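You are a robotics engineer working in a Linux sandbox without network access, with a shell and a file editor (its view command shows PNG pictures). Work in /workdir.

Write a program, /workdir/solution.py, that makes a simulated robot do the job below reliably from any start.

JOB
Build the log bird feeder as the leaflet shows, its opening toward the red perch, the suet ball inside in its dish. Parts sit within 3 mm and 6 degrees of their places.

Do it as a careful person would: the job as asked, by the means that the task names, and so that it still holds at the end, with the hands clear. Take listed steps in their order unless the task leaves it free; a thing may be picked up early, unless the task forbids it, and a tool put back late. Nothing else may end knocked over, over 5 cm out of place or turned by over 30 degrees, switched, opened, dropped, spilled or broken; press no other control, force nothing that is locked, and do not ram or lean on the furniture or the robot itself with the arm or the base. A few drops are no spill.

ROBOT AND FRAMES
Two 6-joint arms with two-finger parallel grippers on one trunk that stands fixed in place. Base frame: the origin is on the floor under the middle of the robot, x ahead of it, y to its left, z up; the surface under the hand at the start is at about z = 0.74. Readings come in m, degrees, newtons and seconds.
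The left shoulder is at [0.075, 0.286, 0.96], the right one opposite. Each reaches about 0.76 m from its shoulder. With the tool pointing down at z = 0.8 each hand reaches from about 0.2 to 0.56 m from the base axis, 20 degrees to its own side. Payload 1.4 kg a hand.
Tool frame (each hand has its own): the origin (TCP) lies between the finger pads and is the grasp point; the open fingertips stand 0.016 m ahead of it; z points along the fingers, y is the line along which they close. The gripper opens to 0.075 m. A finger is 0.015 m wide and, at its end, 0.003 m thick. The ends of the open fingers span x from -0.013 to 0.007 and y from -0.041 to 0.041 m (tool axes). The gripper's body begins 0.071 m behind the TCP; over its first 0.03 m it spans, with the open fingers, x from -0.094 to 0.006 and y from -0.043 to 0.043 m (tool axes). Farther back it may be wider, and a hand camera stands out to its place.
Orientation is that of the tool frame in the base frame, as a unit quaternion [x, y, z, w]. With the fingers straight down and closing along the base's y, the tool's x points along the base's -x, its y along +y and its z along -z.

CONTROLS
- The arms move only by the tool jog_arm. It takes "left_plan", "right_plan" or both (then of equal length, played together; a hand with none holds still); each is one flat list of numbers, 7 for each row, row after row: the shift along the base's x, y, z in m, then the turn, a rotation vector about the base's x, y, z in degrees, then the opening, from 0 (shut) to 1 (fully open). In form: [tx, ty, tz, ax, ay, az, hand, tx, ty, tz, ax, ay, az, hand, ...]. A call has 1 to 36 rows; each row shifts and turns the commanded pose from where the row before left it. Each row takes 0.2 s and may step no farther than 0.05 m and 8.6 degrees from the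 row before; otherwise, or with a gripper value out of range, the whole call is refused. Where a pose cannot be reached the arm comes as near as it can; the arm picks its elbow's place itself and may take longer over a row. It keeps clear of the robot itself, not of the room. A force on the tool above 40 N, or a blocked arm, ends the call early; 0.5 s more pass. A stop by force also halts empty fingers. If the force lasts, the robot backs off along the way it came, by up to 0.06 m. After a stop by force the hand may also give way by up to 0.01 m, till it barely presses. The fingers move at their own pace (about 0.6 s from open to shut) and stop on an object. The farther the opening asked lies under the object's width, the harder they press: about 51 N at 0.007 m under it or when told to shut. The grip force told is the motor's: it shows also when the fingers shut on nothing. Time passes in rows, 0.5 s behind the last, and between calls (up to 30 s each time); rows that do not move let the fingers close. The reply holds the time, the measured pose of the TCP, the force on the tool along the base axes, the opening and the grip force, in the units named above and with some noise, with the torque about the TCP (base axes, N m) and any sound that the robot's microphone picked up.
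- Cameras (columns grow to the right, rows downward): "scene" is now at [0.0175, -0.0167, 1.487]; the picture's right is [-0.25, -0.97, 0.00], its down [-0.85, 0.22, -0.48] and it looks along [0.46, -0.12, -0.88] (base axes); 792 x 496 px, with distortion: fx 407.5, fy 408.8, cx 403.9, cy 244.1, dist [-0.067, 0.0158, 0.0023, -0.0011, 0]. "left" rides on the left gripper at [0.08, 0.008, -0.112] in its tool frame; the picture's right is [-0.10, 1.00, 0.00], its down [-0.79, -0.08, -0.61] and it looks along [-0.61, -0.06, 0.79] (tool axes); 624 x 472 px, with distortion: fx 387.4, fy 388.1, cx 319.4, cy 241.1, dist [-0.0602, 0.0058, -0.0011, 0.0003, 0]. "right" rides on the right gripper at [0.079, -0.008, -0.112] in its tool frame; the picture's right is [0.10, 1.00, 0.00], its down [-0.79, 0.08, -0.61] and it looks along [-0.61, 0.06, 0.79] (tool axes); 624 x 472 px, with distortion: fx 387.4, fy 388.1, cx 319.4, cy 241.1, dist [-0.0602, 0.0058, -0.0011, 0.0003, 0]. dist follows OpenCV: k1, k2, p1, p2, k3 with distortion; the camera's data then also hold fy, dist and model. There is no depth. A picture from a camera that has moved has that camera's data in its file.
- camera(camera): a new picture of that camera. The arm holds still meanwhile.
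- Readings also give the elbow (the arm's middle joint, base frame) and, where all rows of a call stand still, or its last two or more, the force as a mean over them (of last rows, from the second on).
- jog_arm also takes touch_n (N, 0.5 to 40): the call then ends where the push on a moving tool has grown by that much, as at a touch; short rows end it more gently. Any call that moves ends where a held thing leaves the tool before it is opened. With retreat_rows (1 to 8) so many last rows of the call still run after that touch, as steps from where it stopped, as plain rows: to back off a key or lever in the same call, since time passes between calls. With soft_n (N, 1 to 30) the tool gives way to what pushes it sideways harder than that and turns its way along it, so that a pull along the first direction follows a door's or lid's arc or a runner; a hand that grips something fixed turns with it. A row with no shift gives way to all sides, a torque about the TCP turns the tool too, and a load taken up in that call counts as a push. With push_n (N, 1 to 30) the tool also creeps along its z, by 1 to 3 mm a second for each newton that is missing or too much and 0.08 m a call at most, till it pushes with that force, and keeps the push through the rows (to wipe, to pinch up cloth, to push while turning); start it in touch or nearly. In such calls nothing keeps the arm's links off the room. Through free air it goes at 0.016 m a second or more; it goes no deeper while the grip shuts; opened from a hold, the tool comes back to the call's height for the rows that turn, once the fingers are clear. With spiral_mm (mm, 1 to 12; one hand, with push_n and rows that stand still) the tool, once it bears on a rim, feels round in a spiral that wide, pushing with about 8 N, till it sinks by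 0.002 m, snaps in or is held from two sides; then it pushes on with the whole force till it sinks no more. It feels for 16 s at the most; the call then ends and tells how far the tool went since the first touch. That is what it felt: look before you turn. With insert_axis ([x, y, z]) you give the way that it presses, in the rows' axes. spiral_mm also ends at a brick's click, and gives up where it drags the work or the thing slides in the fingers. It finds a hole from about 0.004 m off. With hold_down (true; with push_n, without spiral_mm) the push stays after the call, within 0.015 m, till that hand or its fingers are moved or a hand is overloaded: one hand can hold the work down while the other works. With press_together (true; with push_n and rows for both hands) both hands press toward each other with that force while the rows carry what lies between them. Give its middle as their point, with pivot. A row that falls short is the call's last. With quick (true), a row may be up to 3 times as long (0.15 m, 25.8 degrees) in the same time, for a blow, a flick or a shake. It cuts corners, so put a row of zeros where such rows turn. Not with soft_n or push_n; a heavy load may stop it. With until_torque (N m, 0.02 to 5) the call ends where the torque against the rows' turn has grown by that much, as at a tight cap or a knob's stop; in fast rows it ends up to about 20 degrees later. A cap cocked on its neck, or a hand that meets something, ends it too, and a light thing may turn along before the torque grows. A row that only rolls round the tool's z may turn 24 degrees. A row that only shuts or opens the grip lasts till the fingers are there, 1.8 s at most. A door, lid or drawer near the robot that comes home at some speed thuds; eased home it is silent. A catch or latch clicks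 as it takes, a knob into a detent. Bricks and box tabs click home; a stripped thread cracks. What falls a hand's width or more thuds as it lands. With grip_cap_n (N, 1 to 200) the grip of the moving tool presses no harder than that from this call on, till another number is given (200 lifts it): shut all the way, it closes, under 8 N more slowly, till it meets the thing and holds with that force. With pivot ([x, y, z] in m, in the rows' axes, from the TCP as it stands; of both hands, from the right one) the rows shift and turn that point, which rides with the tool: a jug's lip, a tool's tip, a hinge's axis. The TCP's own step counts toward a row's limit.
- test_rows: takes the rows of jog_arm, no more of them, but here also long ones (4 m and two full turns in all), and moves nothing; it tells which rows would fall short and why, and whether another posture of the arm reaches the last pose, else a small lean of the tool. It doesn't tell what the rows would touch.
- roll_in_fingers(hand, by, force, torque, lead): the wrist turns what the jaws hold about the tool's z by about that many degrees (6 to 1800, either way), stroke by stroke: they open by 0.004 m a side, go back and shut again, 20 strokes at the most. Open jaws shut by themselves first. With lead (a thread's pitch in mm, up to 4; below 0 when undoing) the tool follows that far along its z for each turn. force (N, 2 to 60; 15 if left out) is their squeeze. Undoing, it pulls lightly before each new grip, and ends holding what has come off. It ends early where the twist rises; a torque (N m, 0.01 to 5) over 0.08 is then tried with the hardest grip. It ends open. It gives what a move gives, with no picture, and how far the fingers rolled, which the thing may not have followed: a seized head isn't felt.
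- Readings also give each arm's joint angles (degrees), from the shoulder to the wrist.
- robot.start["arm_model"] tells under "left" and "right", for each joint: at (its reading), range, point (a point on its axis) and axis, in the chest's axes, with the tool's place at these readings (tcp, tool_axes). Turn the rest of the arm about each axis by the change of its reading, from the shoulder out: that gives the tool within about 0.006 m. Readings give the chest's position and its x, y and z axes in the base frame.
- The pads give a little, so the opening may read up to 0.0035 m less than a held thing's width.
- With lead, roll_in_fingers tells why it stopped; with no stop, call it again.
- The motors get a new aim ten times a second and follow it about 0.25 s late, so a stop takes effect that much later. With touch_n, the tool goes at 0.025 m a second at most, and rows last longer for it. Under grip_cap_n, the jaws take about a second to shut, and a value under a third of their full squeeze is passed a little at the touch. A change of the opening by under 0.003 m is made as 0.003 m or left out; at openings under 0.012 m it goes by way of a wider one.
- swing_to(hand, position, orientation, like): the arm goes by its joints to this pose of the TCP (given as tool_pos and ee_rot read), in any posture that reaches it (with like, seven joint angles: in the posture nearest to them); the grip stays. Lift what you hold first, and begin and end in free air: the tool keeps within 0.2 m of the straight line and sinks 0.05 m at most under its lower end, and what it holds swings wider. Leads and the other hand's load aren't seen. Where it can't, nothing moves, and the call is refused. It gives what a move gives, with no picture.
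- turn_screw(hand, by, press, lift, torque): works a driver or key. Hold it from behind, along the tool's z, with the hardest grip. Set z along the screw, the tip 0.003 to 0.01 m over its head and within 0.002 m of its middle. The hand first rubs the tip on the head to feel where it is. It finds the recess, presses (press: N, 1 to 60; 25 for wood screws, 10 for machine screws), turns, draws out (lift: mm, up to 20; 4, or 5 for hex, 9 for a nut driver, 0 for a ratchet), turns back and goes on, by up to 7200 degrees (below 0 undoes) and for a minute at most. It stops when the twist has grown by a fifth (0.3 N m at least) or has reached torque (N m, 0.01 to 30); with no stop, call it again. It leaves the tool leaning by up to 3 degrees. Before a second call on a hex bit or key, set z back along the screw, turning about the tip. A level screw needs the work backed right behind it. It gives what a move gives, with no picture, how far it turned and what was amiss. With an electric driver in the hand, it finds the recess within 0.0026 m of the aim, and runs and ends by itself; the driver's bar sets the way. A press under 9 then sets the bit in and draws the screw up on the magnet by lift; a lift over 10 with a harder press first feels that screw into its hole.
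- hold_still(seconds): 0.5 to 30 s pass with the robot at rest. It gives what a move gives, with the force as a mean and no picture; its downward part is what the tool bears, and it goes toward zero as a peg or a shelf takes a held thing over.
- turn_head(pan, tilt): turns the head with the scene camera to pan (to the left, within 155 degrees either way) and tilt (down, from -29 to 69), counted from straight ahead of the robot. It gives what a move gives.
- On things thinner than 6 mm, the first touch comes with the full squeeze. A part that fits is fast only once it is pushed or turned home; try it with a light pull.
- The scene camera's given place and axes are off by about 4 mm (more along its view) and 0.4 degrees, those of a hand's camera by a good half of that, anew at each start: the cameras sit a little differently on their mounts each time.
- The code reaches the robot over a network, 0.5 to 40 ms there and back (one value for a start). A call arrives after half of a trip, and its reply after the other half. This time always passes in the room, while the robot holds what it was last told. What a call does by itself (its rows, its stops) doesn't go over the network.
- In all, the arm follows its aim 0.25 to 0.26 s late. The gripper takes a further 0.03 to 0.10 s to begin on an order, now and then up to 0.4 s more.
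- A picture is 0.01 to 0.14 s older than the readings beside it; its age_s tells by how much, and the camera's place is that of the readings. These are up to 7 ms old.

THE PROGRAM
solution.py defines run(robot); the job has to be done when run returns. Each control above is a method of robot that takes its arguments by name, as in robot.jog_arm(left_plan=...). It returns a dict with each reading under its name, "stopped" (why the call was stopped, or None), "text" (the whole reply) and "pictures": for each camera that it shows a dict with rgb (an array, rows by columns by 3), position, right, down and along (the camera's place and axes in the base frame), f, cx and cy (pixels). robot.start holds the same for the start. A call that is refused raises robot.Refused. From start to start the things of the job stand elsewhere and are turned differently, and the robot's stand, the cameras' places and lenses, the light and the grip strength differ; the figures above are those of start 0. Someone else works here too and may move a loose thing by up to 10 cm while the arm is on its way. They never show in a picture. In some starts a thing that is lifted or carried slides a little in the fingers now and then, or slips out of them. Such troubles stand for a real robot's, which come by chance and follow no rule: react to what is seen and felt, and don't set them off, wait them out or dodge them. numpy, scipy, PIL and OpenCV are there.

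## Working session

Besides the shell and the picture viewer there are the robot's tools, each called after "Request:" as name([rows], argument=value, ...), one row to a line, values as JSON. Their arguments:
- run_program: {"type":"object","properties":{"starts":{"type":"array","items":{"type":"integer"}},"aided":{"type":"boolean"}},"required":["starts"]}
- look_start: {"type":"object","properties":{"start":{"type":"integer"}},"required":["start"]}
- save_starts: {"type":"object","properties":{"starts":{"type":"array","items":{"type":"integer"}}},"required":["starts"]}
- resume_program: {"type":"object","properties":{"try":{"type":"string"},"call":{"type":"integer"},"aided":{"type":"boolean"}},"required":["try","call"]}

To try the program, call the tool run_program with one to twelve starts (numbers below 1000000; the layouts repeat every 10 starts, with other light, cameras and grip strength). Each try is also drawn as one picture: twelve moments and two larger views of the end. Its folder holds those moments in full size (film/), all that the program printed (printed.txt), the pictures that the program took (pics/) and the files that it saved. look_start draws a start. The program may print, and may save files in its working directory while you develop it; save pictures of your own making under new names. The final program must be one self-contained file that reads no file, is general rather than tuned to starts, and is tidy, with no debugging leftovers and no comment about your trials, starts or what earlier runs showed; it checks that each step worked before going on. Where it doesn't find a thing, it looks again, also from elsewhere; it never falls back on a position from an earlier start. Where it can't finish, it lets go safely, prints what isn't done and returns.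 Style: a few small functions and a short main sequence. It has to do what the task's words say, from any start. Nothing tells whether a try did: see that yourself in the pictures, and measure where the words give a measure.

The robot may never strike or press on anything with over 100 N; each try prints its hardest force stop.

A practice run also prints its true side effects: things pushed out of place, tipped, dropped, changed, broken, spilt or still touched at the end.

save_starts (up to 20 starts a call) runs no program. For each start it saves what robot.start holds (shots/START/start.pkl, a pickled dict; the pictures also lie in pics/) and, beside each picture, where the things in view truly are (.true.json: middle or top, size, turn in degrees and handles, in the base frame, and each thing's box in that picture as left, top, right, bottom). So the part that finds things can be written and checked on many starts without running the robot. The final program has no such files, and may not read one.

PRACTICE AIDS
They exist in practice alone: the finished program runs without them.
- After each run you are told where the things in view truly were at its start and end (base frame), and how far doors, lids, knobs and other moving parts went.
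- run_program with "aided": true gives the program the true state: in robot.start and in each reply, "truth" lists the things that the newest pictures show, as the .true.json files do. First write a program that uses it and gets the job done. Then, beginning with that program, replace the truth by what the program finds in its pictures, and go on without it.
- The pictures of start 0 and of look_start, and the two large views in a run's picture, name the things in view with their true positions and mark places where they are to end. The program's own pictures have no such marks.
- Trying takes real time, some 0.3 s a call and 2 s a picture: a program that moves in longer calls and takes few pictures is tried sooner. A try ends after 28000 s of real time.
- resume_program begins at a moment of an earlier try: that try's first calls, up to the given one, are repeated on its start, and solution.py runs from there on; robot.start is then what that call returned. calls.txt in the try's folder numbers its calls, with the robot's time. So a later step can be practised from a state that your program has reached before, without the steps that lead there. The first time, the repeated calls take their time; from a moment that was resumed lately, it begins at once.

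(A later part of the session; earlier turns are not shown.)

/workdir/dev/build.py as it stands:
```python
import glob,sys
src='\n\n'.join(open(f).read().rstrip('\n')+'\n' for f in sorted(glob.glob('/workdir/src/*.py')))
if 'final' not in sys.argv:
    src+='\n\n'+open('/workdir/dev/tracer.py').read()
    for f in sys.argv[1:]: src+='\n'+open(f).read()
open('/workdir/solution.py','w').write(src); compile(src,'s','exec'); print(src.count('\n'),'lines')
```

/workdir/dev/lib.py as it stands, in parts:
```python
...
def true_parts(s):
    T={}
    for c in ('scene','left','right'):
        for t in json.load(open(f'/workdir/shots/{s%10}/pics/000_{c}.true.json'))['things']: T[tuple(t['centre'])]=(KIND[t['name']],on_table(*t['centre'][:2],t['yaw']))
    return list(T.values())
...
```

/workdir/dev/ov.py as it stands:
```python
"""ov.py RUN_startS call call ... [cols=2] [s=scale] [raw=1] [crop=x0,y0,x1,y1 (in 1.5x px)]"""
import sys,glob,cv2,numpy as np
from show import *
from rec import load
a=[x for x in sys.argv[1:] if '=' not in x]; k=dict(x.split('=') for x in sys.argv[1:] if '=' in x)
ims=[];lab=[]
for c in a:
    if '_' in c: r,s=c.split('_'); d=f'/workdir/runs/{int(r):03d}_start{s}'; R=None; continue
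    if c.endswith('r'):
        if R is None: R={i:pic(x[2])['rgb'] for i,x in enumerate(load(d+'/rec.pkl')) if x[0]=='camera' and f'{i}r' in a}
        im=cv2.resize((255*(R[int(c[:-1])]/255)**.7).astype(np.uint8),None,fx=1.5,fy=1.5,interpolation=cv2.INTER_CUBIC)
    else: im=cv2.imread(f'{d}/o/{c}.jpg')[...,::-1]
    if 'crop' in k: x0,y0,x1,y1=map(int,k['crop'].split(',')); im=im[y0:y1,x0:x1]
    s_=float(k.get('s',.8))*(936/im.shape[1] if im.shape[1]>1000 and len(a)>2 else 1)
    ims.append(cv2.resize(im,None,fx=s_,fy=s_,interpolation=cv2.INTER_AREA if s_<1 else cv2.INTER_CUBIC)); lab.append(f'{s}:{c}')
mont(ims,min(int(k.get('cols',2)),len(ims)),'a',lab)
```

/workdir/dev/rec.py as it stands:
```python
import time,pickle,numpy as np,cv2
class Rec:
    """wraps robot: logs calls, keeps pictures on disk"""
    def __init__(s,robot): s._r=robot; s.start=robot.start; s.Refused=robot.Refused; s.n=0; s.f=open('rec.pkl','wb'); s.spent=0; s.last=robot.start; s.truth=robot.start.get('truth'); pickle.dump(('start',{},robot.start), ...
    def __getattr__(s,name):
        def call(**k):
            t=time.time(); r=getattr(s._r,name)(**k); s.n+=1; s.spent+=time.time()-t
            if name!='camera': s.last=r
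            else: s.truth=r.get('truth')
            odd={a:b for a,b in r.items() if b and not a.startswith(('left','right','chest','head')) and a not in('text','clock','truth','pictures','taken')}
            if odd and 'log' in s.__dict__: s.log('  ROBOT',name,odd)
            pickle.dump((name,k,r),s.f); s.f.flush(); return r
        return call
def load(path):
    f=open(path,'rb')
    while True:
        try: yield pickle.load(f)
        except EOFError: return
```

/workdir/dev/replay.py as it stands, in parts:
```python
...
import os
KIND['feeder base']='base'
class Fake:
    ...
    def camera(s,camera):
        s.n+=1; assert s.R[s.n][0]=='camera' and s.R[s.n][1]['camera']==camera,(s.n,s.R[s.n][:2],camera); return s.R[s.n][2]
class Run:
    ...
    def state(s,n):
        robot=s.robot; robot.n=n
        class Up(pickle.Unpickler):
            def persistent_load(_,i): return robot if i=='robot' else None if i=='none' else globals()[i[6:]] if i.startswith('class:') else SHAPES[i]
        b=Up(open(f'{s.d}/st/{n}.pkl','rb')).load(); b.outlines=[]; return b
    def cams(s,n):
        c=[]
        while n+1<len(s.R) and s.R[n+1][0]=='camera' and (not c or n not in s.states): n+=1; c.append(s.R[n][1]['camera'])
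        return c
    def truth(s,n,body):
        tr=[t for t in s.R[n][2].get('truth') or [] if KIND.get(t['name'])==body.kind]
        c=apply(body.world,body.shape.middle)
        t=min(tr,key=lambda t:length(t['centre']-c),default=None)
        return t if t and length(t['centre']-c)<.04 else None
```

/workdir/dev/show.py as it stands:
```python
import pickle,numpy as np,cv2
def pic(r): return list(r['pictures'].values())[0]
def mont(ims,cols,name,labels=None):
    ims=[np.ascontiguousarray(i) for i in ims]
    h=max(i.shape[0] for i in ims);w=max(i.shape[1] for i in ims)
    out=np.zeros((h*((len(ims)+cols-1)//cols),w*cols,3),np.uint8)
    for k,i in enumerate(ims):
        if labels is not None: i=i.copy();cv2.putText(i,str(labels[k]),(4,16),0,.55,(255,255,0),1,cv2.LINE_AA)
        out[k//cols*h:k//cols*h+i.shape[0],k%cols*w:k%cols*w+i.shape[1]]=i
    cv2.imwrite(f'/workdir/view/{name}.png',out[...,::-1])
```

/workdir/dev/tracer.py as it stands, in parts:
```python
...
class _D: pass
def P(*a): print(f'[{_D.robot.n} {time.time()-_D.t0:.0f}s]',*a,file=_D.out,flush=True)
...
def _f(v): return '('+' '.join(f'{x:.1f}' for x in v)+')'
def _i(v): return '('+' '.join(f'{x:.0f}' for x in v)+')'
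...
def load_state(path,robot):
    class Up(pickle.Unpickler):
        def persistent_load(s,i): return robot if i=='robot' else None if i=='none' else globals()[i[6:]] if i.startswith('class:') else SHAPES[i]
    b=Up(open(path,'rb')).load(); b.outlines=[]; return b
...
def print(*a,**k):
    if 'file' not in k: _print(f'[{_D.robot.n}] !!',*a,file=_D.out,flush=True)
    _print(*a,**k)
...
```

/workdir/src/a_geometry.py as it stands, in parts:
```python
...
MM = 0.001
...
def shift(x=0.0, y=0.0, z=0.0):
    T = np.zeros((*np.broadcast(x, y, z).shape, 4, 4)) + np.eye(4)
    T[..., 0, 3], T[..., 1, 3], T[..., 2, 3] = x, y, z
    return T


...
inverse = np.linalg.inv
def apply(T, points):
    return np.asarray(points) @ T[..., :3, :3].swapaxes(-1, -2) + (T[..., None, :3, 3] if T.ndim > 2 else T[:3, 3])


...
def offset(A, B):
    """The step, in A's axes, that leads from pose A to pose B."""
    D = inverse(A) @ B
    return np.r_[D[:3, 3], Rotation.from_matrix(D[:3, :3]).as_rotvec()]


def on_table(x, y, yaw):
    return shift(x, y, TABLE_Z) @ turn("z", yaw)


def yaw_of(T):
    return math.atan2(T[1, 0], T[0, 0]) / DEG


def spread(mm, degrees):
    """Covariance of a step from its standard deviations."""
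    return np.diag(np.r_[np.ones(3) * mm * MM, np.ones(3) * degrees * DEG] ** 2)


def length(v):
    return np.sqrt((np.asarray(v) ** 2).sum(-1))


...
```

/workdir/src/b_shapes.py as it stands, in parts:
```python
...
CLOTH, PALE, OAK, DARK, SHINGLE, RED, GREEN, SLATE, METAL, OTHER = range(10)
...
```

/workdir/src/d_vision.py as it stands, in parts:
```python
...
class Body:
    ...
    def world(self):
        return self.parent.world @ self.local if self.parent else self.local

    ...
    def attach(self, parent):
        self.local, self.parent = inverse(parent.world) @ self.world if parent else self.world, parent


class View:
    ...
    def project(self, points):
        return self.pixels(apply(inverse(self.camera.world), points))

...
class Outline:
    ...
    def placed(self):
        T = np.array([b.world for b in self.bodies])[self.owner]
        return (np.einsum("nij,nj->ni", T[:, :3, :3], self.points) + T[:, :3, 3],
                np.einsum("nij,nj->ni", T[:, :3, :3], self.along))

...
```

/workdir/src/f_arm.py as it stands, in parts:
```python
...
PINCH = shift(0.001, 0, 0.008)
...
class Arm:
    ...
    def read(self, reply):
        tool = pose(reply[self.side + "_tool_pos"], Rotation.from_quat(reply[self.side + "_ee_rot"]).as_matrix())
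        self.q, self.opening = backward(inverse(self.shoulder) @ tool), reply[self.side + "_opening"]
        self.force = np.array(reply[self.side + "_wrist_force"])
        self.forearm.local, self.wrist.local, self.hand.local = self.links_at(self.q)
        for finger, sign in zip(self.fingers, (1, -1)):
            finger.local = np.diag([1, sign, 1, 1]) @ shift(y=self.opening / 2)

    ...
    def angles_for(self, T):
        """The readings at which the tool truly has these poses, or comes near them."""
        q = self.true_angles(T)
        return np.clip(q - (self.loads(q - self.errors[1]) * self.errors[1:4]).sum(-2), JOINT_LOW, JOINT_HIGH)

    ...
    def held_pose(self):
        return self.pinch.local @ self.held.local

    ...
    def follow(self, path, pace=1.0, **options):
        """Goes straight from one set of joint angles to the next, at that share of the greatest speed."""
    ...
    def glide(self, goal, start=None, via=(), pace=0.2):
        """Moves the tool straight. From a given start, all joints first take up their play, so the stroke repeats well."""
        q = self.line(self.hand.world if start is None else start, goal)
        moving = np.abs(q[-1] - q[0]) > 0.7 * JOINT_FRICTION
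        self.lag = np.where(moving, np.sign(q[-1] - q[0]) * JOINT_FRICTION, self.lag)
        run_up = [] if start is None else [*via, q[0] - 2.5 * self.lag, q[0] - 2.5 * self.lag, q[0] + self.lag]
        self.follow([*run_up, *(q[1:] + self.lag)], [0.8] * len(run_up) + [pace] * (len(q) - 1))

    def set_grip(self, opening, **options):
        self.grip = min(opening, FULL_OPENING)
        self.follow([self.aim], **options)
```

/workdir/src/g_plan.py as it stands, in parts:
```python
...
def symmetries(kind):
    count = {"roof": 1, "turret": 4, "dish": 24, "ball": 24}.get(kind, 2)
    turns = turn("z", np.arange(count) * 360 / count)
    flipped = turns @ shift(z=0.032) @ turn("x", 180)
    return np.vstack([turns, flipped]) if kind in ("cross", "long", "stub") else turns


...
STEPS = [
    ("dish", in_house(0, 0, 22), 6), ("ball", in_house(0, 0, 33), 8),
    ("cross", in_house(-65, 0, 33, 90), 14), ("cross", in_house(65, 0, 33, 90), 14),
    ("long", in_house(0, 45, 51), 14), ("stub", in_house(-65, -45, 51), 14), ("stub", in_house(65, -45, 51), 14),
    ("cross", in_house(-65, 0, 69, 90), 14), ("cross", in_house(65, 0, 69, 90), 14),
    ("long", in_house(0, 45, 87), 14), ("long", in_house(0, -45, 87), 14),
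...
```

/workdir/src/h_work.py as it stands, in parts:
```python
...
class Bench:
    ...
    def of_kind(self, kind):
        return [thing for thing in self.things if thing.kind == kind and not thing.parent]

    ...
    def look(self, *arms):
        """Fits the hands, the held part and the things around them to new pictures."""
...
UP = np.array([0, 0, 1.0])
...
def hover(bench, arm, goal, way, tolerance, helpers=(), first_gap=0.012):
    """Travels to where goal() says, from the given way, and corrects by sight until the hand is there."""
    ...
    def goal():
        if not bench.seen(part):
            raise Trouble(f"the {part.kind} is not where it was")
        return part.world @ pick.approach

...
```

```bash
cd /workdir/dev; awk '/^\[90 /,/^\[100 /' ../runs/012_start3/out.txt; cat > t.py <<'E'
from replay import *
L=pickle.load(open('layouts.pkl','rb'))
for s in range(10):
    st=pickle.load(open(f'/workdir/shots/{s}/start.pkl','rb'))
    th=L[s][1] if isinstance(L[s][1],list) else L[s][0]
    tp=true_parts(s); off=np.median([min((T[:2,3]-t[:2,3] for k2,t in tp if k2==k),key=length) for k,T in th if k in('cross','long','stub')],0)
    print(s,st['head pan, tilt'],[(T[:2,3]-off)*1e3 for k,T in th if k=='base'],(st['left_tool_pos'][1]+st['right_tool_pos'][1])/2)
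E
python t.py; python ov.py 12_3 92 93 95 97 100 102 2>&1 | tail -1; ls ../runs/012_start3/o | sort -n | tr '\n' ' ' | cut -c1-500
```

```text
[90 152s] survey True 19 gone [] new []
[90 152s] PICK cross right (451 114 769) tilt32 lean-0 c0.6 at(-8 -0 21) w18 o35 mis0 q(51 63 56 36 -24 -47)
[93 159s]   look r sup0.65 d(-2.6 0.8 -4.6 -0.1 0.4 0.1) part0.63/86 err(-17.1 0.4 -48.9 -0.1 0.6 -0.3) F(-1 -2 2) 0.1
[95 161s]   look r sup0.64 d(-0.1 0.6 -0.2 -0.1 0.1 -0.1) part0.59/80 err(-23.3 0.5 -39.4 0.0 -0.1 -0.1) F(-1 -1 2) 0.1
[97 163s]   look r sup0.58 d(-0.6 -0.2 -0.7 0.0 0.2 -0.0) part0.48/105 err(-0.9 -0.1 -0.1 -0.2 0.3 0.0) F(-0 -0 2) 0.1
[98 164s]   shut 17.0 58.7 F(-3 -2 2)
[100 168s]   look r sup0.62 d(0.1 -0.4 3.3 0.2 -0.2 0.1) part0.45/88 pinch(2.3 0.1 -0.9 0.3 2.0 -0.8) err(-3.0 -0.2 0.6 -0.3 -1.7 0.8) T(7 10 -1) F(1 1 -2) 0.1
TypeError: 'NoneType' object is not subscriptable
3.jpg 6.jpg 8.jpg 10.jpg 14.jpg 16.jpg 18.jpg 20.jpg 22.jpg 24.jpg 26.jpg 28.jpg 30.jpg 32.jpg 34.jpg 36.jpg 39.jpg 41.jpg 43.jpg 45.jpg 47.jpg 50.jpg 52.jpg 54.jpg 56.jpg 58.jpg 61.jpg 63.jpg 65.jpg 67.jpg 70.jpg 72.jpg 74.jpg 76.jpg 79.jpg 81.jpg 83.jpg 85.jpg 88.jpg 90.jpg 93.jpg 95.jpg 97.jpg 100.jpg 102.jpg 104.jpg 106.jpg 108.jpg 110.jpg 113.jpg 115.jpg 117.jpg 119.jpg 122.jpg 124.jpg 126.jpg 128.jpg 130.jpg 133.jpg 135.jpg 137.jpg 139.jpg 141.jpg 143.jpg 146.jpg 148.jpg 150.jpg 152.jpg 15Traceback (most recent call last):
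  File "/workdir/dev/t.py", line 6, in <module>
    tp=true_parts(s); off=np.median([min((T[:2,3]-t[:2,3] for k2,t in tp if k2==k),key=length) for k,T in th if k in('cross','long','stub')],0)
                                                                                                   ^^^
ValueError: too many values to unpack (expected 2)
```

```bash
cd /workdir/dev; cat > t.py <<'E'
from replay import *
for s in range(10):
    st=pickle.load(open(f'/workdir/shots/{s}/start.pkl','rb'))
    print(s,st['head pan, tilt'],(st['left_tool_pos'][1]+st['right_tool_pos'][1])/2)
E
python t.py; python ov.py 12_3 93 97 100 104
```

```text
0 [-14.7, 61.3] -0.21034999999999998
1 [-7.9, 59.4] -0.19445
2 [-6.7, 57.0] 0.0315
3 [-18.8, 56.1] -0.21905
4 [-10.6, 58.1] -0.1876
5 [-16.7, 60.4] -0.045649999999999996
6 [-3.1, 63.4] -0.22535
7 [-14.8, 58.9] -0.17055
8 [-13.0, 60.3] -0.16595000000000001
9 [-7.2, 58.4] -0.16415000000000002
```

View /workdir/view/a.png

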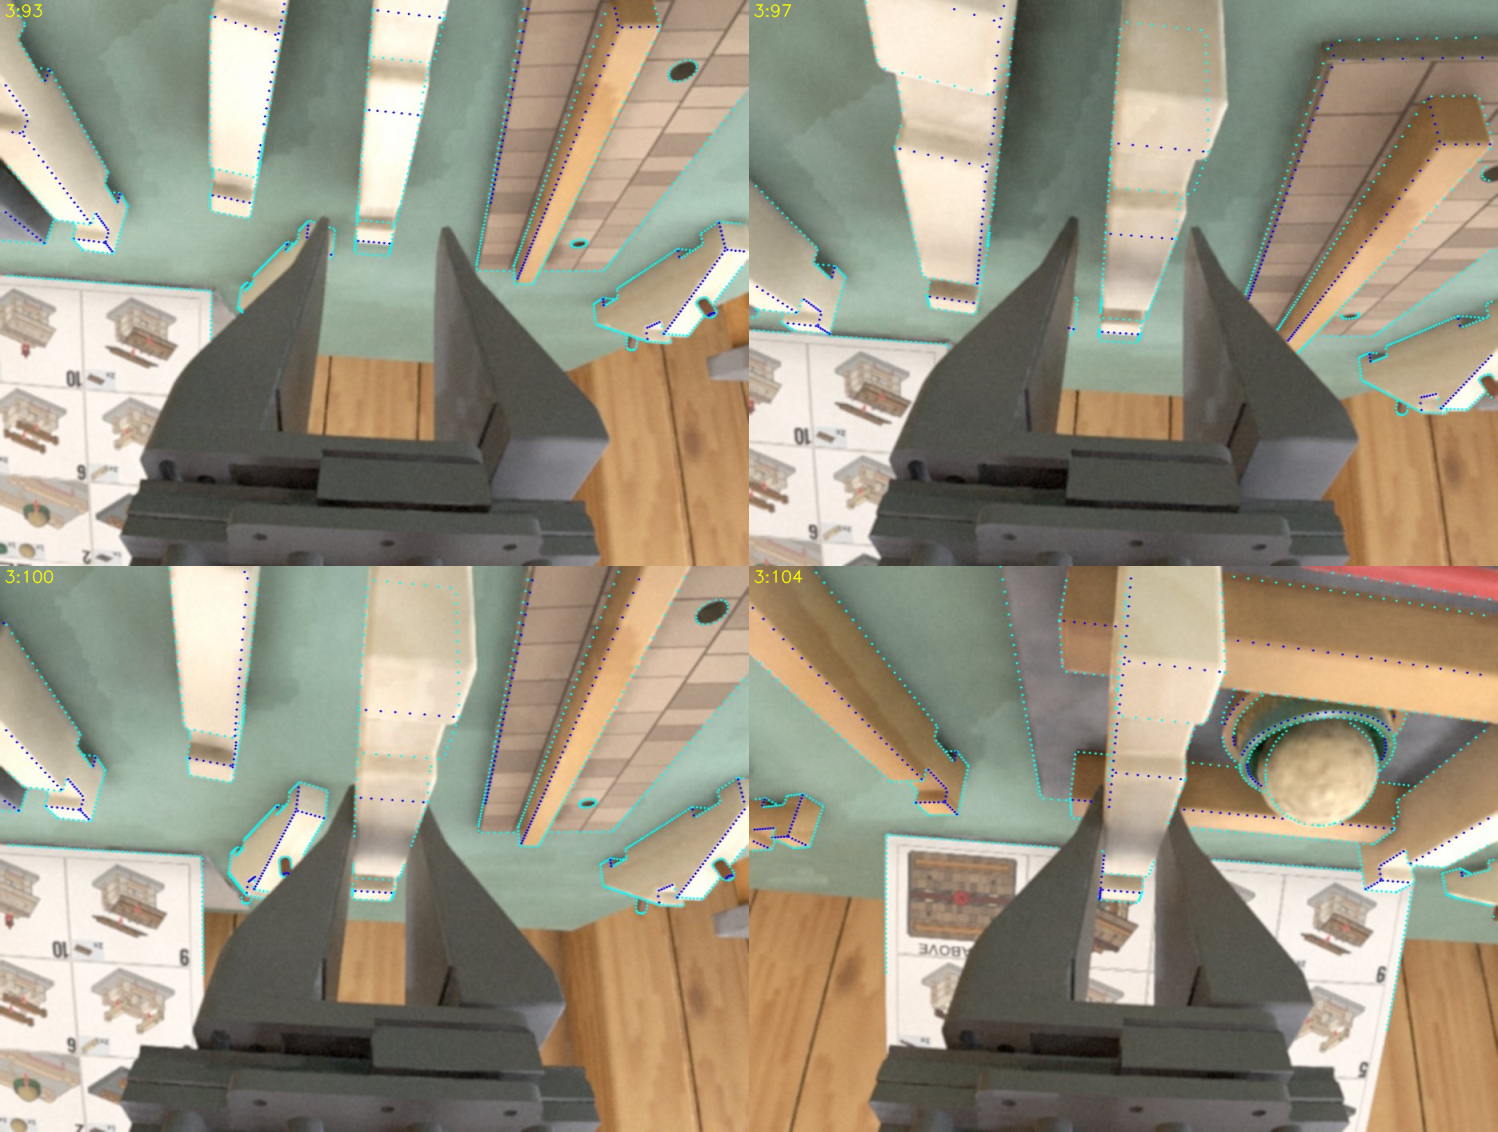

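```bash
cd /workdir/dev; cat > t.py <<'E'
from replay import *
L=pickle.load(open('layouts.pkl','rb'))
for s in range(10):
    th=[x for x in L[s] if isinstance(x,list)] ; 
    if s==0: print([type(x) for x in L[s]], [len(x) for x in L[s]], L[s][0][0] if len(L[s])<4 else L[s][0])
E
python t.py; grep -n "layouts" *.py
```

```text
[<class 'tuple'>, <class 'tuple'>, <class 'tuple'>, <class 'tuple'>, <class 'tuple'>, <class 'tuple'>, <class 'tuple'>, <class 'tuple'>, <class 'tuple'>, <class 'tuple'>, <class 'tuple'>, <class 'tuple'>, <class 'tuple'>, <class 'tuple'>, <class 'tuple'>, <class 'tuple'>, <class 'tuple'>, <class 'tuple'>, <class 'tuple'>] [2, 2, 2, 2, 2, 2, 2, 2, 2, 2, 2, 2, 2, 2, 2, 2, 2, 2, 2] ('leaflet', array([[-0.02,  1.  , -0.  ,  0.74],
       [-1.  , -0.02, -0.  , -0.19],
       [-0.  ,  0.  ,  1.  ,  0.74],
       [ 0.  ,  0.  ,  0.  ,  1.  ]]))
det.py:19:pickle.dump(W,open('layouts.pkl','wb'))
exp.py:8:        s.B=[Body(T,k) for k,T in pickle.load(open('/workdir/dev/layouts.pkl','rb'))[layout] if k!='leaflet']
plan.py:3:LAY=pickle.load(open('layouts.pkl','rb'))
t.py:2:L=pickle.load(open('layouts.pkl','rb'))
```

```bash
cd /workdir/dev; cat > t.py <<'E'
from replay import *
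L=pickle.load(open('layouts.pkl','rb'))
for s in range(10):
    th=L[s]
    tp=true_parts(s); off=np.median([min((T[:2,3]-t[:2,3] for k2,t in tp if k2==k),key=length) for k,T in th if k in('cross','long','stub')],0)
    print(s,[(T[:2,3]-off)*1e3 for k,T in th if k in('base','leaflet')])
E
python t.py
sed -i "s/        s.base=next.*/        s.base=np.array([.505,BASE_Y[int(st)%10]])/; s/^KIND\['feeder base'\]='base'/BASE_Y=[-.2,-.2,0,-.2,-.2,-.2,-.2,-.2,-.2,-.2]/" replay.py
cat > bias.py <<'E'
from replay import *
for name in sys.argv[1:]:
    r=Run(name)
    for n in r.states:
        c=r.cams(n)
        if c not in (['left'],['right']): continue
        b=r.state(n); arm=[a for a in b.arms if a.side==c[0]][0]; base=b.of_kind('base')[0]
        if not arm.held or length((arm.held.world-base.world)[:2,3])>.1: continue
        b.look(arm); t=r.truth(n+1,arm.held)
        if not t: continue
        est=apply(inverse(base.world)@arm.held.world,arm.held.shape.middle); tru=apply(inverse(on_table(*r.base[:2],-90)),t['centre'])
        e=(est-tru)*1e3; Rc=(inverse(base.world)@arm.camera.world)[:3,:3]
        print(n+1,arm.held.kind,'house',e.round(1),'cam',(e@Rc).round(1),'baseyaw %.1f'%yaw_of(base.world),((base.world[:2,3]-r.base[:2])*1e3).round(1))
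E
python bias.py 12_0 12_3 | awk 'NR%2'
```

```text
0 [array([ 731.14, -192.83]), array([ 505.52, -199.32])]
1 [array([ 716.27, -198.35]), array([ 504.88, -200.06])]
2 [array([719.5 , 118.48]), array([505.07,   0.07])]
3 [array([ 707.69, -227.26]), array([ 504.81, -199.99])]
4 [array([ 704.44, -151.34]), array([ 504.55, -199.85])]
5 [array([ 717.56, -270.59]), array([ 504.  , -250.09])]
6 [array([ 720.52, -282.32]), array([ 504.78, -250.58])]
7 [array([ 715.27, -202.49]), array([ 504.28, -200.47])]
8 [array([ 722.57, -148.5 ]), array([ 505.19, -151.09])]
9 [array([ 735.15, -146.23]), array([ 505.41, -149.3 ])]Traceback (most recent call last):
  File "/workdir/dev/bias.py", line 7, in <module>
    b=r.state(n); arm=[a for a in b.arms if a.side==c[0]][0]; base=b.of_kind('base')[0]
                                                                   ~~~~~~~~~~~~~~~~~^^^
IndexError: list index out of range
```

```bash
cd /workdir/dev; sed -i "s/^BASE_Y=.*/BASE_Y=[-.2,-.2,0,-.2,-.2,-.25,-.25,-.2,-.15,-.15]/" replay.py; sed -i "s/if c not in/if n<9 or c not in/" bias.py; python bias.py 12_0 12_3 | awk 'NR%2'
```

```text
34 dish house [ 0.3 -0.8  0.8] cam [ 0.   0.6 -1. ] baseyaw -90.1 [ 7.8 -0. ]
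38 dish house [ 0.3 -0.4  0. ] cam [-0.2 -0.1 -0.5] baseyaw -90.1 [ 7.8 -0. ]
110 cross house [-1.7 -1.2  0.7] cam [ 1.6  0.3 -1.4] baseyaw -90.1 [ 7.8 -0.1]
115 cross house [-0.6 -0.8  0.9] cam [ 0.6  0.7 -1. ] baseyaw -90.1 [ 7.8 -0.1]
119 cross house [-0.5 -0.9 -0.1] cam [ 0.5 -0.3 -0.9] baseyaw -90.1 [ 7.8 -0.1]
124 cross house [-1.5 -1.3  0.6] cam [ 1.4  0.3 -1.5] baseyaw -90.1 [ 7.8 -0.1]
129 cross house [-1.5 -1.3  0.3] cam [ 1.4 -0.1 -1.5] baseyaw -90.1 [ 7.8 -0.1]
133 cross house [-1.6 -1.1  0.5] cam [ 1.5  0.1 -1.3] baseyaw -90.1 [ 7.8 -0.1]
137 cross house [-1.1 -0.3  0.7] cam [ 1.1  0.6 -0.5] baseyaw -90.1 [ 7.8 -0.1]
43 dish house [ 0.5 -0.8  1. ] cam [-0.5  0.4 -1.3] baseyaw -90.0 [-2.9  7.7]
47 dish house [ 0.  -0.1  0.3] cam [-0.   0.2 -0.3] baseyaw -90.0 [-2.9  7.7]
83 cross house [-0.5 -0.5  0. ] cam [ 0.5 -0.3 -0.3] baseyaw -90.0 [-3.   7.4]
102 cross house [-0.3 13.4 -1.6] cam [-0.7  3.  13.1] baseyaw -90.1 [-2.9  7.8]
106 cross house [-1.   5.7 -3.2] cam [ 0.7 -0.8  6.5] baseyaw -90.1 [-2.9  7.8]
110 cross house [-0.9  5.6 -2.9] cam [ 0.4 -0.6  6.3] baseyaw -90.1 [-2.9  7.8]
115 cross house [-1.1  5.4 -3. ] cam [ 0.7 -0.8  6.2] baseyaw -90.1 [-2.9  7.8]
119 cross house [-0.7  6.  -2.4] cam [ 0.2 -0.1  6.5] baseyaw -90.1 [-2.9  7.8]
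137 long house [-0.1 -1.4 -0.1] cam [-1.4 -0.2 -0.1] baseyaw -90.0 [-2.9  7.8]
141 long house [-0.2 -0.6  0.5] cam [-0.6  0.  -0.5] baseyaw -90.0 [-2.9  7.8]
159 stub house [-0.1 -0.7  0.5] cam [ 0.1 -0.3 -0.8] baseyaw -90.0 [-2.7  7.7]
163 stub house [ 0.2 -0.5  0.3] cam [-0.2 -0.3 -0.6] baseyaw -90.0 [-2.7  7.7]
181 stub house [-0.1 -0.8  0.1] cam [ 0.2 -0.3 -0.7] baseyaw -90.0 [-2.7  7.9]
185 stub house [-0.4 -0.5  0.3] cam [ 0.5  0.  -0.6] baseyaw -90.0 [-2.7  7.9]
202 cross house [-0.1  0.1  0.2] cam [ 0.1  0.2 -0. ] baseyaw -90.0 [-2.6  7.9]
206 cross house [-0.1  1.6  0.3] cam [-0.1  1.   1.3] baseyaw -90.0 [-2.6  7.9]
222 cross house [ 0.5 -0.3 -0. ] cam [-0.5 -0.2 -0.3] baseyaw -89.9 [-2.7  7.7]
226 cross house [ 0.2 -0.7 -0. ] cam [-0.1 -0.4 -0.6] baseyaw -89.9 [-2.7  7.7]
230 cross house [-0.6 -0.2 -0.1] cam [ 0.6 -0.1 -0.1] baseyaw -89.9 [-2.7  7.7]
246 long house [-1.  -1.2  0.6] cam [-1.1 -0.4 -1.2] baseyaw -89.8 [-2.7  7.8]
250 long house [-0.8 -0.4  0.8] cam [-0.3 -0.1 -1.1] baseyaw -89.8 [-2.7  7.8]
255 long house [-1.3 -1.9  1.1] cam [-1.8 -0.4 -1.8] baseyaw -89.8 [-2.7  7.8]
259 long house [-1.4 -0.8  0.7] cam [-0.7 -0.7 -1.5] baseyaw -89.8 [-2.7  7.8]
264 long house [-0.4 -1.8 -0.6] cam [-1.8 -0.8  0. ] baseyaw -89.8 [-2.7  7.8]
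268 long house [-1.6 -0.9  0.4] cam [-0.7 -1.  -1.4] baseyaw -89.8 [-2.7  7.8]
```

```bash
cd /workdir/dev
cat > x1.py <<'E'
def dev_run(robot):
    b=load_state('/workdir/runs/012_start0/st/111.pkl',robot); arm=b.arms[0]; part=arm.held; base=b.of_kind('base')[0]
    seat=base.world@STEPS[2][1]; target=min(seat@symmetries('cross'),key=lambda T:length(offset(T,part.world)[3:]))
    def tru():
        b.look(arm)
        x=min((x for x in robot.truth if x['name']=='pale cross log'),key=lambda x:length(x['centre']-part.world[:3,3]))
        return _i((np.array(x['centre'])-[.505,-.135,.789])*1e3)+f"t{x['tilt']} F"+_i(arm.force)
    def at(x,y,z): return shift(x*MM,y*MM,z*MM)@target@inverse(arm.held_pose())
    def circle_(dx,dy,z,r,turns=2,n=8):
        a=np.arange(turns*n+1)*math.tau/n; rr=r*np.minimum(1,np.minimum(a,a[-1]-a)/2)
        q=arm.angles_for(np.array([at(dx+k*math.cos(t),dy+k*math.sin(t),z) for k,t in zip(rr,a)]))
        arm.follow(list(q+(arm.aim-arm.angles_for(at(dx,dy,-1)))*0),1)
    def peck(dx,dy,r):
        path=[]
        for t in np.arange(6)*math.tau/6: path+=[at(dx+r*math.cos(t),dy+r*math.sin(t),z) for z in (6,-3)]
        arm.follow(list(arm.angles_for(np.array(path+[at(dx,dy,-1)]))),1)
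    def spiral():
        r=robot.jog_arm(left_plan=[0,0,0,0,0,0,0]*3,push_n=6,spiral_mm=5,insert_axis=[0,0,-1]); arm.read(r); arm.aim=arm.q; P('R',r['text'][:260])
    M={'press':lambda dx,dy:arm.glide(at(dx,dy,-7),pace=.12),'circ5':lambda dx,dy:circle_(dx,dy,-1,5),'circ8':lambda dx,dy:circle_(dx,dy,-1,8),'spiral':lambda dx,dy:spiral()}
    for name,m in M.items():
        for dx,dy in ((1,0),(3,0),(-4,0),(0,3),(-1,-4),(2,2)):
            try:
                arm.glide(shift(z=.025)@arm.hand.world)
                hover(b,arm,lambda:at(dx,dy,18),UP,.0013,first_gap=0)
                arm.glide(at(dx,dy,-1),pace=.12); t=tru()
                m(dx,dy); P('X',name,dx,dy,t,'->',tru(),'base',_f(base.world[:2,3]*1e3))
            except Trouble as e: P('X',e)
    arm.glide(shift(z=.025)@arm.hand.world)
    hover(b,arm,lambda:at(1.5,0,18),UP,.0013,first_gap=0)
    arm.glide(at(1.5,0,-1),pace=.12); t=tru(); arm.set_grip(.027); P('X open',t,tru())
E
python build.py x1.py
```

```text
1533 lines
```

Request:
resume_program(try="012_start0", call=111, aided=true)

```text
start 0: the program ran to its end; ended at 565 s after 243 calls; force stops 0; side effects: none; picture: runs/013_start0/film.png
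truly, at the start (base frame, m): pale cross log middle [0.647, -0.247, 0.756], turned -61.0 degrees; pale cross log middle [0.335, -0.08, 0.756], turned 2.0 degrees; pale cross log middle [0.389, 0.029, 0.756], turned -17.0 degrees; pale cross log middle [0.503, 0.221, 0.756], turned 2.0 degrees; long log middle [0.504, -0.393, 0.756], turned 11.0 degrees; long log middle [0.246, -0.298, 0.756], turned -100.0 degrees; long log middle [0.384, -0.454, 0.756], turned -6.0 degrees; corner stub middle [0.496, -0.58, 0.756], turned 37.0 degrees; corner stub middle [0.41, -0.555, 0.756], turned 118.0 degrees; pale gable middle [0.571, 0.071, 0.764], turned -81.0 degrees; pale gable middle [0.675, 0.045, 0.764], turned -91.0 degrees; dark ridge beam middle [0.525, -0.502, 0.762], turned 0.0 degrees; shingle roof panel middle [0.352, 0.196, 0.75], turned -78.0 degrees; shingle roof panel middle [0.554, -0.671, 0.75], turned -178.0 degrees; red bell turret middle [0.724, -0.537, 0.773], turned 122.0 degrees; green feed dish middle [0.65, -0.097, 0.75], turned -168.0 degrees
truly, at the end (base frame, m): pale cross log middle [0.647, -0.247, 0.756], turned -61.0 degrees; pale cross log middle [0.335, -0.08, 0.756], turned 2.0 degrees; pale cross log middle [0.389, 0.029, 0.756], turned -17.0 degrees; pale cross log middle [0.494, -0.137, 0.794], turned 1.0 degrees; long log middle [0.504, -0.393, 0.756], turned 11.0 degrees; long log middle [0.246, -0.298, 0.756], turned -100.0 degrees; long log middle [0.384, -0.454, 0.756], turned -6.0 degrees; corner stub middle [0.496, -0.58, 0.756], turned 37.0 degrees; corner stub middle [0.41, -0.555, 0.756], turned 118.0 degrees; pale gable middle [0.571, 0.071, 0.764], turned -81.0 degrees; pale gable middle [0.675, 0.045, 0.764],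 turned -91.0 degrees; dark ridge beam middle [0.525, -0.502, 0.762], turned 0.0 degrees; shingle roof panel middle [0.352, 0.196, 0.75], turned -78.0 degrees; shingle roof panel middle [0.554, -0.671, 0.75], turned -178.0 degrees; red bell turret middle [0.724, -0.537, 0.773], turned 122.0 degrees; green feed dish middle [0.499, -0.198, 0.772], turned -151.0 degrees
```

```bash
cd /workdir; grep -v "  look" runs/013*/out.txt | cut -c1-330
```

```text
[7 13s] X press 1 0 (3 -2 5)t1 F(-1 -3 10) -> (3 -2 5)t1 F(-10 7 14) base (512.8 -200.1)
[18 31s] X press 3 0 (4 0 7)t1 F(-1 -2 11) -> (4 -1 7)t1 F(-3 -2 12) base (512.8 -200.1)
[25 44s] X press -4 0 (0 0 0)t0 F(-1 3 2) -> (0 0 1)t1 F(2 -3 7) base (512.8 -200.1)
[34 63s] X press 0 3 (0 -1 4)t1 F(-2 -3 9) -> (0 -1 4)t1 F(-10 6 13) base (512.8 -200.1)
[43 82s] X press -1 -4 (1 -7 7)t0 F(-5 3 10) -> (1 -7 7)t0 F(-8 4 16) base (512.8 -200.1)
[50 97s] X press 2 2 (1 0 2)t2 F(-2 -0 8) -> (1 0 1)t1 F(-13 6 13) base (512.8 -200.1)
[57 119s] X circ5 1 0 (1 0 4)t2 F(-4 1 9) -> (1 -1 4)t1 F(-2 -3 8) base (512.8 -200.1)
[70 152s] X circ5 3 0 (3 -2 6)t1 F(-7 6 10) -> (3 -2 5)t1 F(-2 -4 10) base (512.8 -200.1)
[81 181s] X circ5 -4 0 (-1 0 0)t1 F(1 0 2) -> (-1 0 0)t0 F(3 -5 4) base (512.8 -200.1)
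[90 206s] X circ5 0 3 (1 0 3)t0 F(-1 0 5) -> (1 -1 4)t1 F(1 -6 6) base (512.8 -200.1)
[101 233s] X circ5 -1 -4 (1 -7 7)t1 F(-5 3 10) -> (1 -7 7)t0 F(-1 -4 10) base (512.8 -200.1)
[110 254s] X circ5 2 2 (2 0 5)t2 F(0 -2 10) -> (2 -1 4)t1 F(-4 -5 8) base (512.8 -200.1)
[119 274s] X circ8 1 0 (2 -1 5)t2 F(-10 8 10) -> (1 -1 4)t1 F(-1 -3 8) base (512.8 -200.1)
[128 294s] X circ8 3 0 (3 -2 5)t1 F(-7 3 9) -> (2 -2 5)t1 F(-1 -4 9) base (512.8 -200.1)
[135 313s] X circ8 -4 0 (0 0 1)t0 F(-2 5 2) -> (-1 -1 0)t0 F(5 -5 1) base (512.8 -200.1)
[144 336s] X circ8 0 3 (1 0 3)t1 F(-7 8 6) -> (2 -1 4)t0 F(1 -6 6) base (512.8 -200.1)
[155 362s] X circ8 -1 -4 (1 -8 7)t0 F(-10 7 9) -> (1 -8 7)t0 F(-3 -4 10) base (512.8 -200.1)
[164 384s] X circ8 2 2 (3 -2 6)t1 F(-6 4 7) -> (2 -1 4)t0 F(-0 -4 8) base (512.8 -200.1)
[170 422s]   ROBOT jog_arm {'the left tool went since the first touch': [-0.0022, 0.0004, -0.0043]}
[170 422s] R clock: 419.1
left_tool_pos: [0.4729, -0.1452, 0.8002]
left_ee_rot: [-0.016, 0.914, -0.049, 0.403]
left_wrist_force: [3.1, -2.5, 8.8]
left_mean force: [-3.52, 1.15, 7.62]
left_moment: [0.16, 0.34, -0.05]
left_opening: 0.0174
left_finger_force: 51.2
left_joint a
[171 423s] X spiral 1 0 (2 -1 5)t0 F(-4 1 7) -> (0 0 1)t2 F(3 -2 9) base (512.8 -200.1)
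[183 461s]   ROBOT jog_arm {'stopped': 'stopped in row 3 (left hand): it sank and bears again, or is held from two sides; the commanded pose is now the measured one', 'the left tool went since the first touch': [-0.0032, 0.0018, -0.0064], 'stopped in row 3 (left hand)': 'it sank and bears again, or is held from two sides; the co
[183 461s] R clock: 439.5
left_tool_pos: [0.4752, -0.1448, 0.8073]
left_ee_rot: [-0.007, 0.915, -0.054, 0.4]
left_wrist_force: [-4.2, 6.0, 1.7]
left_mean force: [-4.17, 1.79, 7.3]
left_moment: [-0.07, -0.06, -0.01]
left_opening: 0.0174
left_finger_force: 50.8
left_joint an
[184 461s] X spiral 3 0 (1 -5 12)t0 F(-11 6 10) -> (-2 -4 6)t2 F(-4 6 2) base (512.8 -200.1)
[194 507s]   ROBOT jog_arm {'the left tool went since the first touch': [0.0001, 0.0015, -0.0026]}
[194 507s] R clock: 466.5
left_tool_pos: [0.4683, -0.1469, 0.8019]
left_ee_rot: [-0.027, 0.906, -0.042, 0.419]
left_wrist_force: [9.3, -2.8, 4.7]
left_mean force: [-0.63, 1.59, 7.58]
left_moment: [0.15, 0.15, -0.12]
left_opening: 0.0174
left_finger_force: 50.7
left_joint a
[195 508s] X spiral -4 0 (-3 -2 4)t2 F(-1 1 5) -> (-3 1 3)t3 F(9 -3 5) base (512.8 -200.1)
[207 573s]   ROBOT jog_arm {'the left tool went since the first touch': [-0.0014, -0.0001, -0.0037]}
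[207 573s] R clock: 496.1
left_tool_pos: [0.4714, -0.1413, 0.8006]
left_ee_rot: [-0.042, 0.925, -0.058, 0.373]
left_wrist_force: [3.7, -5.0, 6.9]
left_mean force: [-1.11, -0.04, 7.25]
left_moment: [0.11, 0.24, -0.05]
left_opening: 0.0174
left_finger_force: 50.6
left_joint 
[208 574s] X spiral 0 3 (-4 1 4)t0 F(-5 4 5) -> (-5 1 1)t4 F(4 -5 7) base (512.8 -200.1)
[218 631s]   ROBOT jog_arm {'the left tool went since the first touch': [0.0008, -0.0007, -0.0005]}
[218 631s] R clock: 524.1
left_tool_pos: [0.4693, -0.1492, 0.8059]
left_ee_rot: [-0.039, 0.922, -0.031, 0.385]
left_wrist_force: [-6.7, 8.1, 7.5]
left_mean force: [-1.14, 1.19, 7.69]
left_moment: [-0.03, -0.16, -0.09]
left_opening: 0.0174
left_finger_force: 51.2
left_joint
[219 633s] X spiral -1 -4 (-8 -6 7)t0 F(-2 0 10) -> (-7 -6 7)t1 F(-7 8 8) base (512.8 -200.1)
[229 688s]   ROBOT jog_arm {'the left tool went since the first touch': [-0.0024, -0.0009, -0.0032]}
[229 688s] R clock: 551.1
left_tool_pos: [0.4634, -0.1453, 0.8012]
left_ee_rot: [-0.026, 0.904, -0.049, 0.423]
left_wrist_force: [6.2, -2.6, 6.8]
left_mean force: [-1.75, 1.02, 7.57]
left_moment: [0.14, 0.24, -0.11]
left_opening: 0.0174
left_finger_force: 51.0
left_joint a
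[230 689s] X spiral 2 2 (-7 2 5)t0 F(-3 2 7) -> (-9 1 3)t4 F(6 -3 7) base (512.8 -200.1)
[243 717s] X open (-10 -1 8)t3 F(-4 -0 9) (-11 -2 5)t2 F(0 -3 -1)
[243 717s] END robot 691s cpu 28s
```

```bash
cd /workdir/dev
cat > x1.py <<'E'
def dev_run(robot):
    b=load_state('/workdir/runs/012_start0/st/111.pkl',robot); arm=b.arms[0]; part=arm.held; base=b.of_kind('base')[0]
    seat=base.world@STEPS[2][1]; target=min(seat@symmetries('cross'),key=lambda T:length(offset(T,part.world)[3:]))
    _D.part=part; _D.goal=lambda:offset(target,part.world)
    def tru():
        b.look(arm)
        x=min((x for x in robot.truth if x['name']=='pale cross log'),key=lambda x:length(x['centre']-part.world[:3,3]))
        return _i((np.array(x['centre'])-[.505,-.135,.789])*1e3)+f"t{x['tilt']} y{x['yaw']} F"+_i(arm.force)
    def at(x,y,z): return shift(x*MM,y*MM,z*MM)@target@inverse(arm.held_pose())
    for dx,dy in ((0,0),(1,0),(2,0),(3,0),(-6,0),(-8,0),(0,3),(0,5),(-1,-1),(-1,-2),(2,2),(1,-1)):
            try:
                arm.glide(shift(z=.025)@arm.hand.world)
                hover(b,arm,lambda:at(dx,dy,18),UP,.0013,first_gap=0)
                arm.glide(at(dx,dy,1),pace=.12); t=tru()
                arm.set_grip(.027); part.attach(None); part.prior=part.local,spread(3,2); arm.held=None
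                u=tru(); u=tru(); P('X',dx,dy,t,'->',u,_f(_D.goal()*_U))
                arm.set_grip(0); tru(); arm.held=part; arm.pinch.local=PINCH; part.attach(arm.pinch); part.prior=None
            except Trouble as e: P('X',e)
E
python build.py x1.py
```

```text
1521 lines
```

Request:
resume_program(try="012_start0", call=111, aided=true)

```text
start 0: the program ran to its end; ended at 316 s after 142 calls; force stops 0; side effects: bn cross3 is still touched; picture: runs/014_start0/film.png
truly, at the start (base frame, m): pale cross log middle [0.647, -0.247, 0.756], turned -61.0 degrees; pale cross log middle [0.335, -0.08, 0.756], turned 2.0 degrees; pale cross log middle [0.389, 0.029, 0.756], turned -17.0 degrees; pale cross log middle [0.503, 0.221, 0.756], turned 2.0 degrees; long log middle [0.504, -0.393, 0.756], turned 11.0 degrees; long log middle [0.246, -0.298, 0.756], turned -100.0 degrees; long log middle [0.384, -0.454, 0.756], turned -6.0 degrees; corner stub middle [0.496, -0.58, 0.756], turned 37.0 degrees; corner stub middle [0.41, -0.555, 0.756], turned 118.0 degrees; pale gable middle [0.571, 0.071, 0.764], turned -81.0 degrees; pale gable middle [0.675, 0.045, 0.764], turned -91.0 degrees; dark ridge beam middle [0.525, -0.502, 0.762], turned 0.0 degrees; shingle roof panel middle [0.352, 0.196, 0.75], turned -78.0 degrees; shingle roof panel middle [0.554, -0.671, 0.75], turned -178.0 degrees; red bell turret middle [0.724, -0.537, 0.773], turned 122.0 degrees; green feed dish middle [0.65, -0.097, 0.75], turned -168.0 degrees
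truly, at the end (base frame, m): pale cross log middle [0.647, -0.247, 0.756], turned -61.0 degrees; pale cross log middle [0.335, -0.08, 0.756], turned 2.0 degrees; pale cross log middle [0.389, 0.029, 0.756], turned -17.0 degrees; pale cross log middle [0.504, -0.136, 0.79], turned 0.0 degrees; long log middle [0.504, -0.393, 0.756], turned 11.0 degrees; long log middle [0.246, -0.298, 0.756], turned -100.0 degrees; long log middle [0.384, -0.454, 0.756], turned -6.0 degrees; corner stub middle [0.496, -0.58, 0.756], turned 37.0 degrees; corner stub middle [0.41, -0.555, 0.756], turned 118.0 degrees; pale gable middle [0.571, 0.071, 0.764], turned -81.0 degrees; pale gable middle [0.675, 0.045, 0.764], turned -91.0 degrees; dark ridge beam middle [0.525, -0.502, 0.762], turned 0.0 degrees; shingle roof panel middle [0.352, 0.196, 0.75], turned -78.0 degrees; shingle roof panel middle [0.554, -0.671, 0.75], turned -178.0 degrees; red bell turret middle [0.724, -0.537, 0.773], turned 122.0 degrees; green feed dish middle [0.506, -0.2, 0.772], turned -154.0 degrees
```

```bash
cd /workdir; grep -v "  look" runs/014*/out.txt | cut -c1-230
```

```text
[8 13s] X 0 0 (1 -1 4)t1 y-1.0 F(-0 -2 8) -> (0 0 0)t0 y0.0 F(-6 7 0) (0.0 -0.2 0.0 -0.0 0.0 -0.1)
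[18 28s] X 1 0 (2 0 5)t0 y0.0 F(0 -4 10) -> (0 0 0)t0 y0.0 F(-5 7 1) (0.0 1.2 0.0 0.2 0.1 0.6)
[28 42s] X 2 0 (3 -1 5)t0 y0.0 F(-1 -2 8) -> (0 -1 0)t0 y0.0 F(-4 5 2) (0.3 -0.3 -0.0 0.3 0.1 0.2)
[38 56s] X 3 0 (4 0 6)t0 y0.0 F(-4 3 7) -> (0 0 0)t0 y0.0 F(-1 0 0) (-0.7 1.2 2.9 0.7 3.4 0.6)
[48 72s] X -6 0 (-6 0 9)t4 y0.0 F(-6 3 12) -> (-1 0 0)t0 y0.0 F(-4 5 0) (-0.7 -0.0 -0.3 -0.1 0.3 0.6)
[58 88s] X -8 0 (-8 0 8)t2 y0.0 F(-2 -0 8) -> (-8 0 7)t0 y0.0 F(-3 4 1) (-7.7 1.3 0.4 -0.4 -1.7 0.7)
[70 107s] X 0 3 (0 2 8)t2 y-1.0 F(-2 4 1) -> (0 0 0)t0 y1.0 F(-1 2 1) (-0.1 -0.1 0.1 -0.2 -0.1 0.7)
[88 139s] X 0 5 (1 2 7)t3 y0.0 F(-2 2 5) -> (-1 -1 0)t0 y0.0 F(0 -0 1) (-0.4 -0.4 0.5 -0.1 -0.5 0.3)
[102 159s] X -1 -1 (-1 0 2)t3 y0.0 F(0 0 2) -> (-1 0 0)t0 y0.0 F(0 0 2) (-1.2 0.4 1.4 0.0 -1.0 0.5)
[116 180s] X -1 -2 (1 -1 3)t3 y0.0 F(-0 1 4) -> (1 0 1)t14 y0.0 F(1 -1 2) (-0.3 0.5 1.8 -12.9 0.6 3.0)
[126 195s] X 2 2 (2 -6 10)t11 y-2.0 F(-4 -4 9) -> (0 -1 2)t2 y0.0 F(0 -0 2) (4.2 -0.2 1.8 -0.0 -2.2 -0.2)
[140 219s] X 1 -1 (-1 -2 5)t11 y0.0 F(-2 3 3) -> (-1 0 0)t0 y0.0 F(-4 8 2) (4.7 0.6 1.0 -0.3 -2.3 -0.4)
[142 222s] END robot 207s cpu 16s
```

```bash
cd /workdir/dev
cat > t.py <<'E'
from replay import *
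st=[]
for name in ('12_0','12_3','12_2'):
    r=Run(name)
    for n in r.states[2::2]:
        c=r.cams(n)
        if n<9 or c not in (['left'],['right']): continue
        b=r.state(n); arm=[a for a in b.arms if a.side==c[0]][0]; b.look(arm); o=b.outlines[0]; v=o.view
        P,A=o.placed(); at=v.project(P)
        use=~o.rim&(np.abs(A[:,2])<.3)&np.isin(o.inner,[PALE,OAK,DARK])&(length(P-v.camera.world[:3,3])<.25)
        up=np.sign(((v.project(P+[0,0,1e-3])-at)*o.normal).sum(1))[:,None]
        g=lambda p:v.rgb[np.clip(p[:,1]+.5,0,471).astype(int),np.clip(p[:,0]+.5,0,623).astype(int)].mean(1)
        st+=[(name,d) for d in (g(at+3*up*o.normal)-g(at-3*up*o.normal))[use]]
    d=np.array([x for k,x in st if k==name]); print(name,len(d),np.histogram(d,[-99,-20,-10,-5,0,5,10,20,199])[0]/len(d))
E
python t.py
```

```text
12_0 1634 [0.01 0.01 0.01 0.01 0.02 0.02 0.1  0.82]
12_3 6192 [0.06 0.04 0.03 0.03 0.03 0.03 0.08 0.69]
12_2 386 [0.   0.01 0.   0.01 0.01 0.01 0.05 0.92]
```

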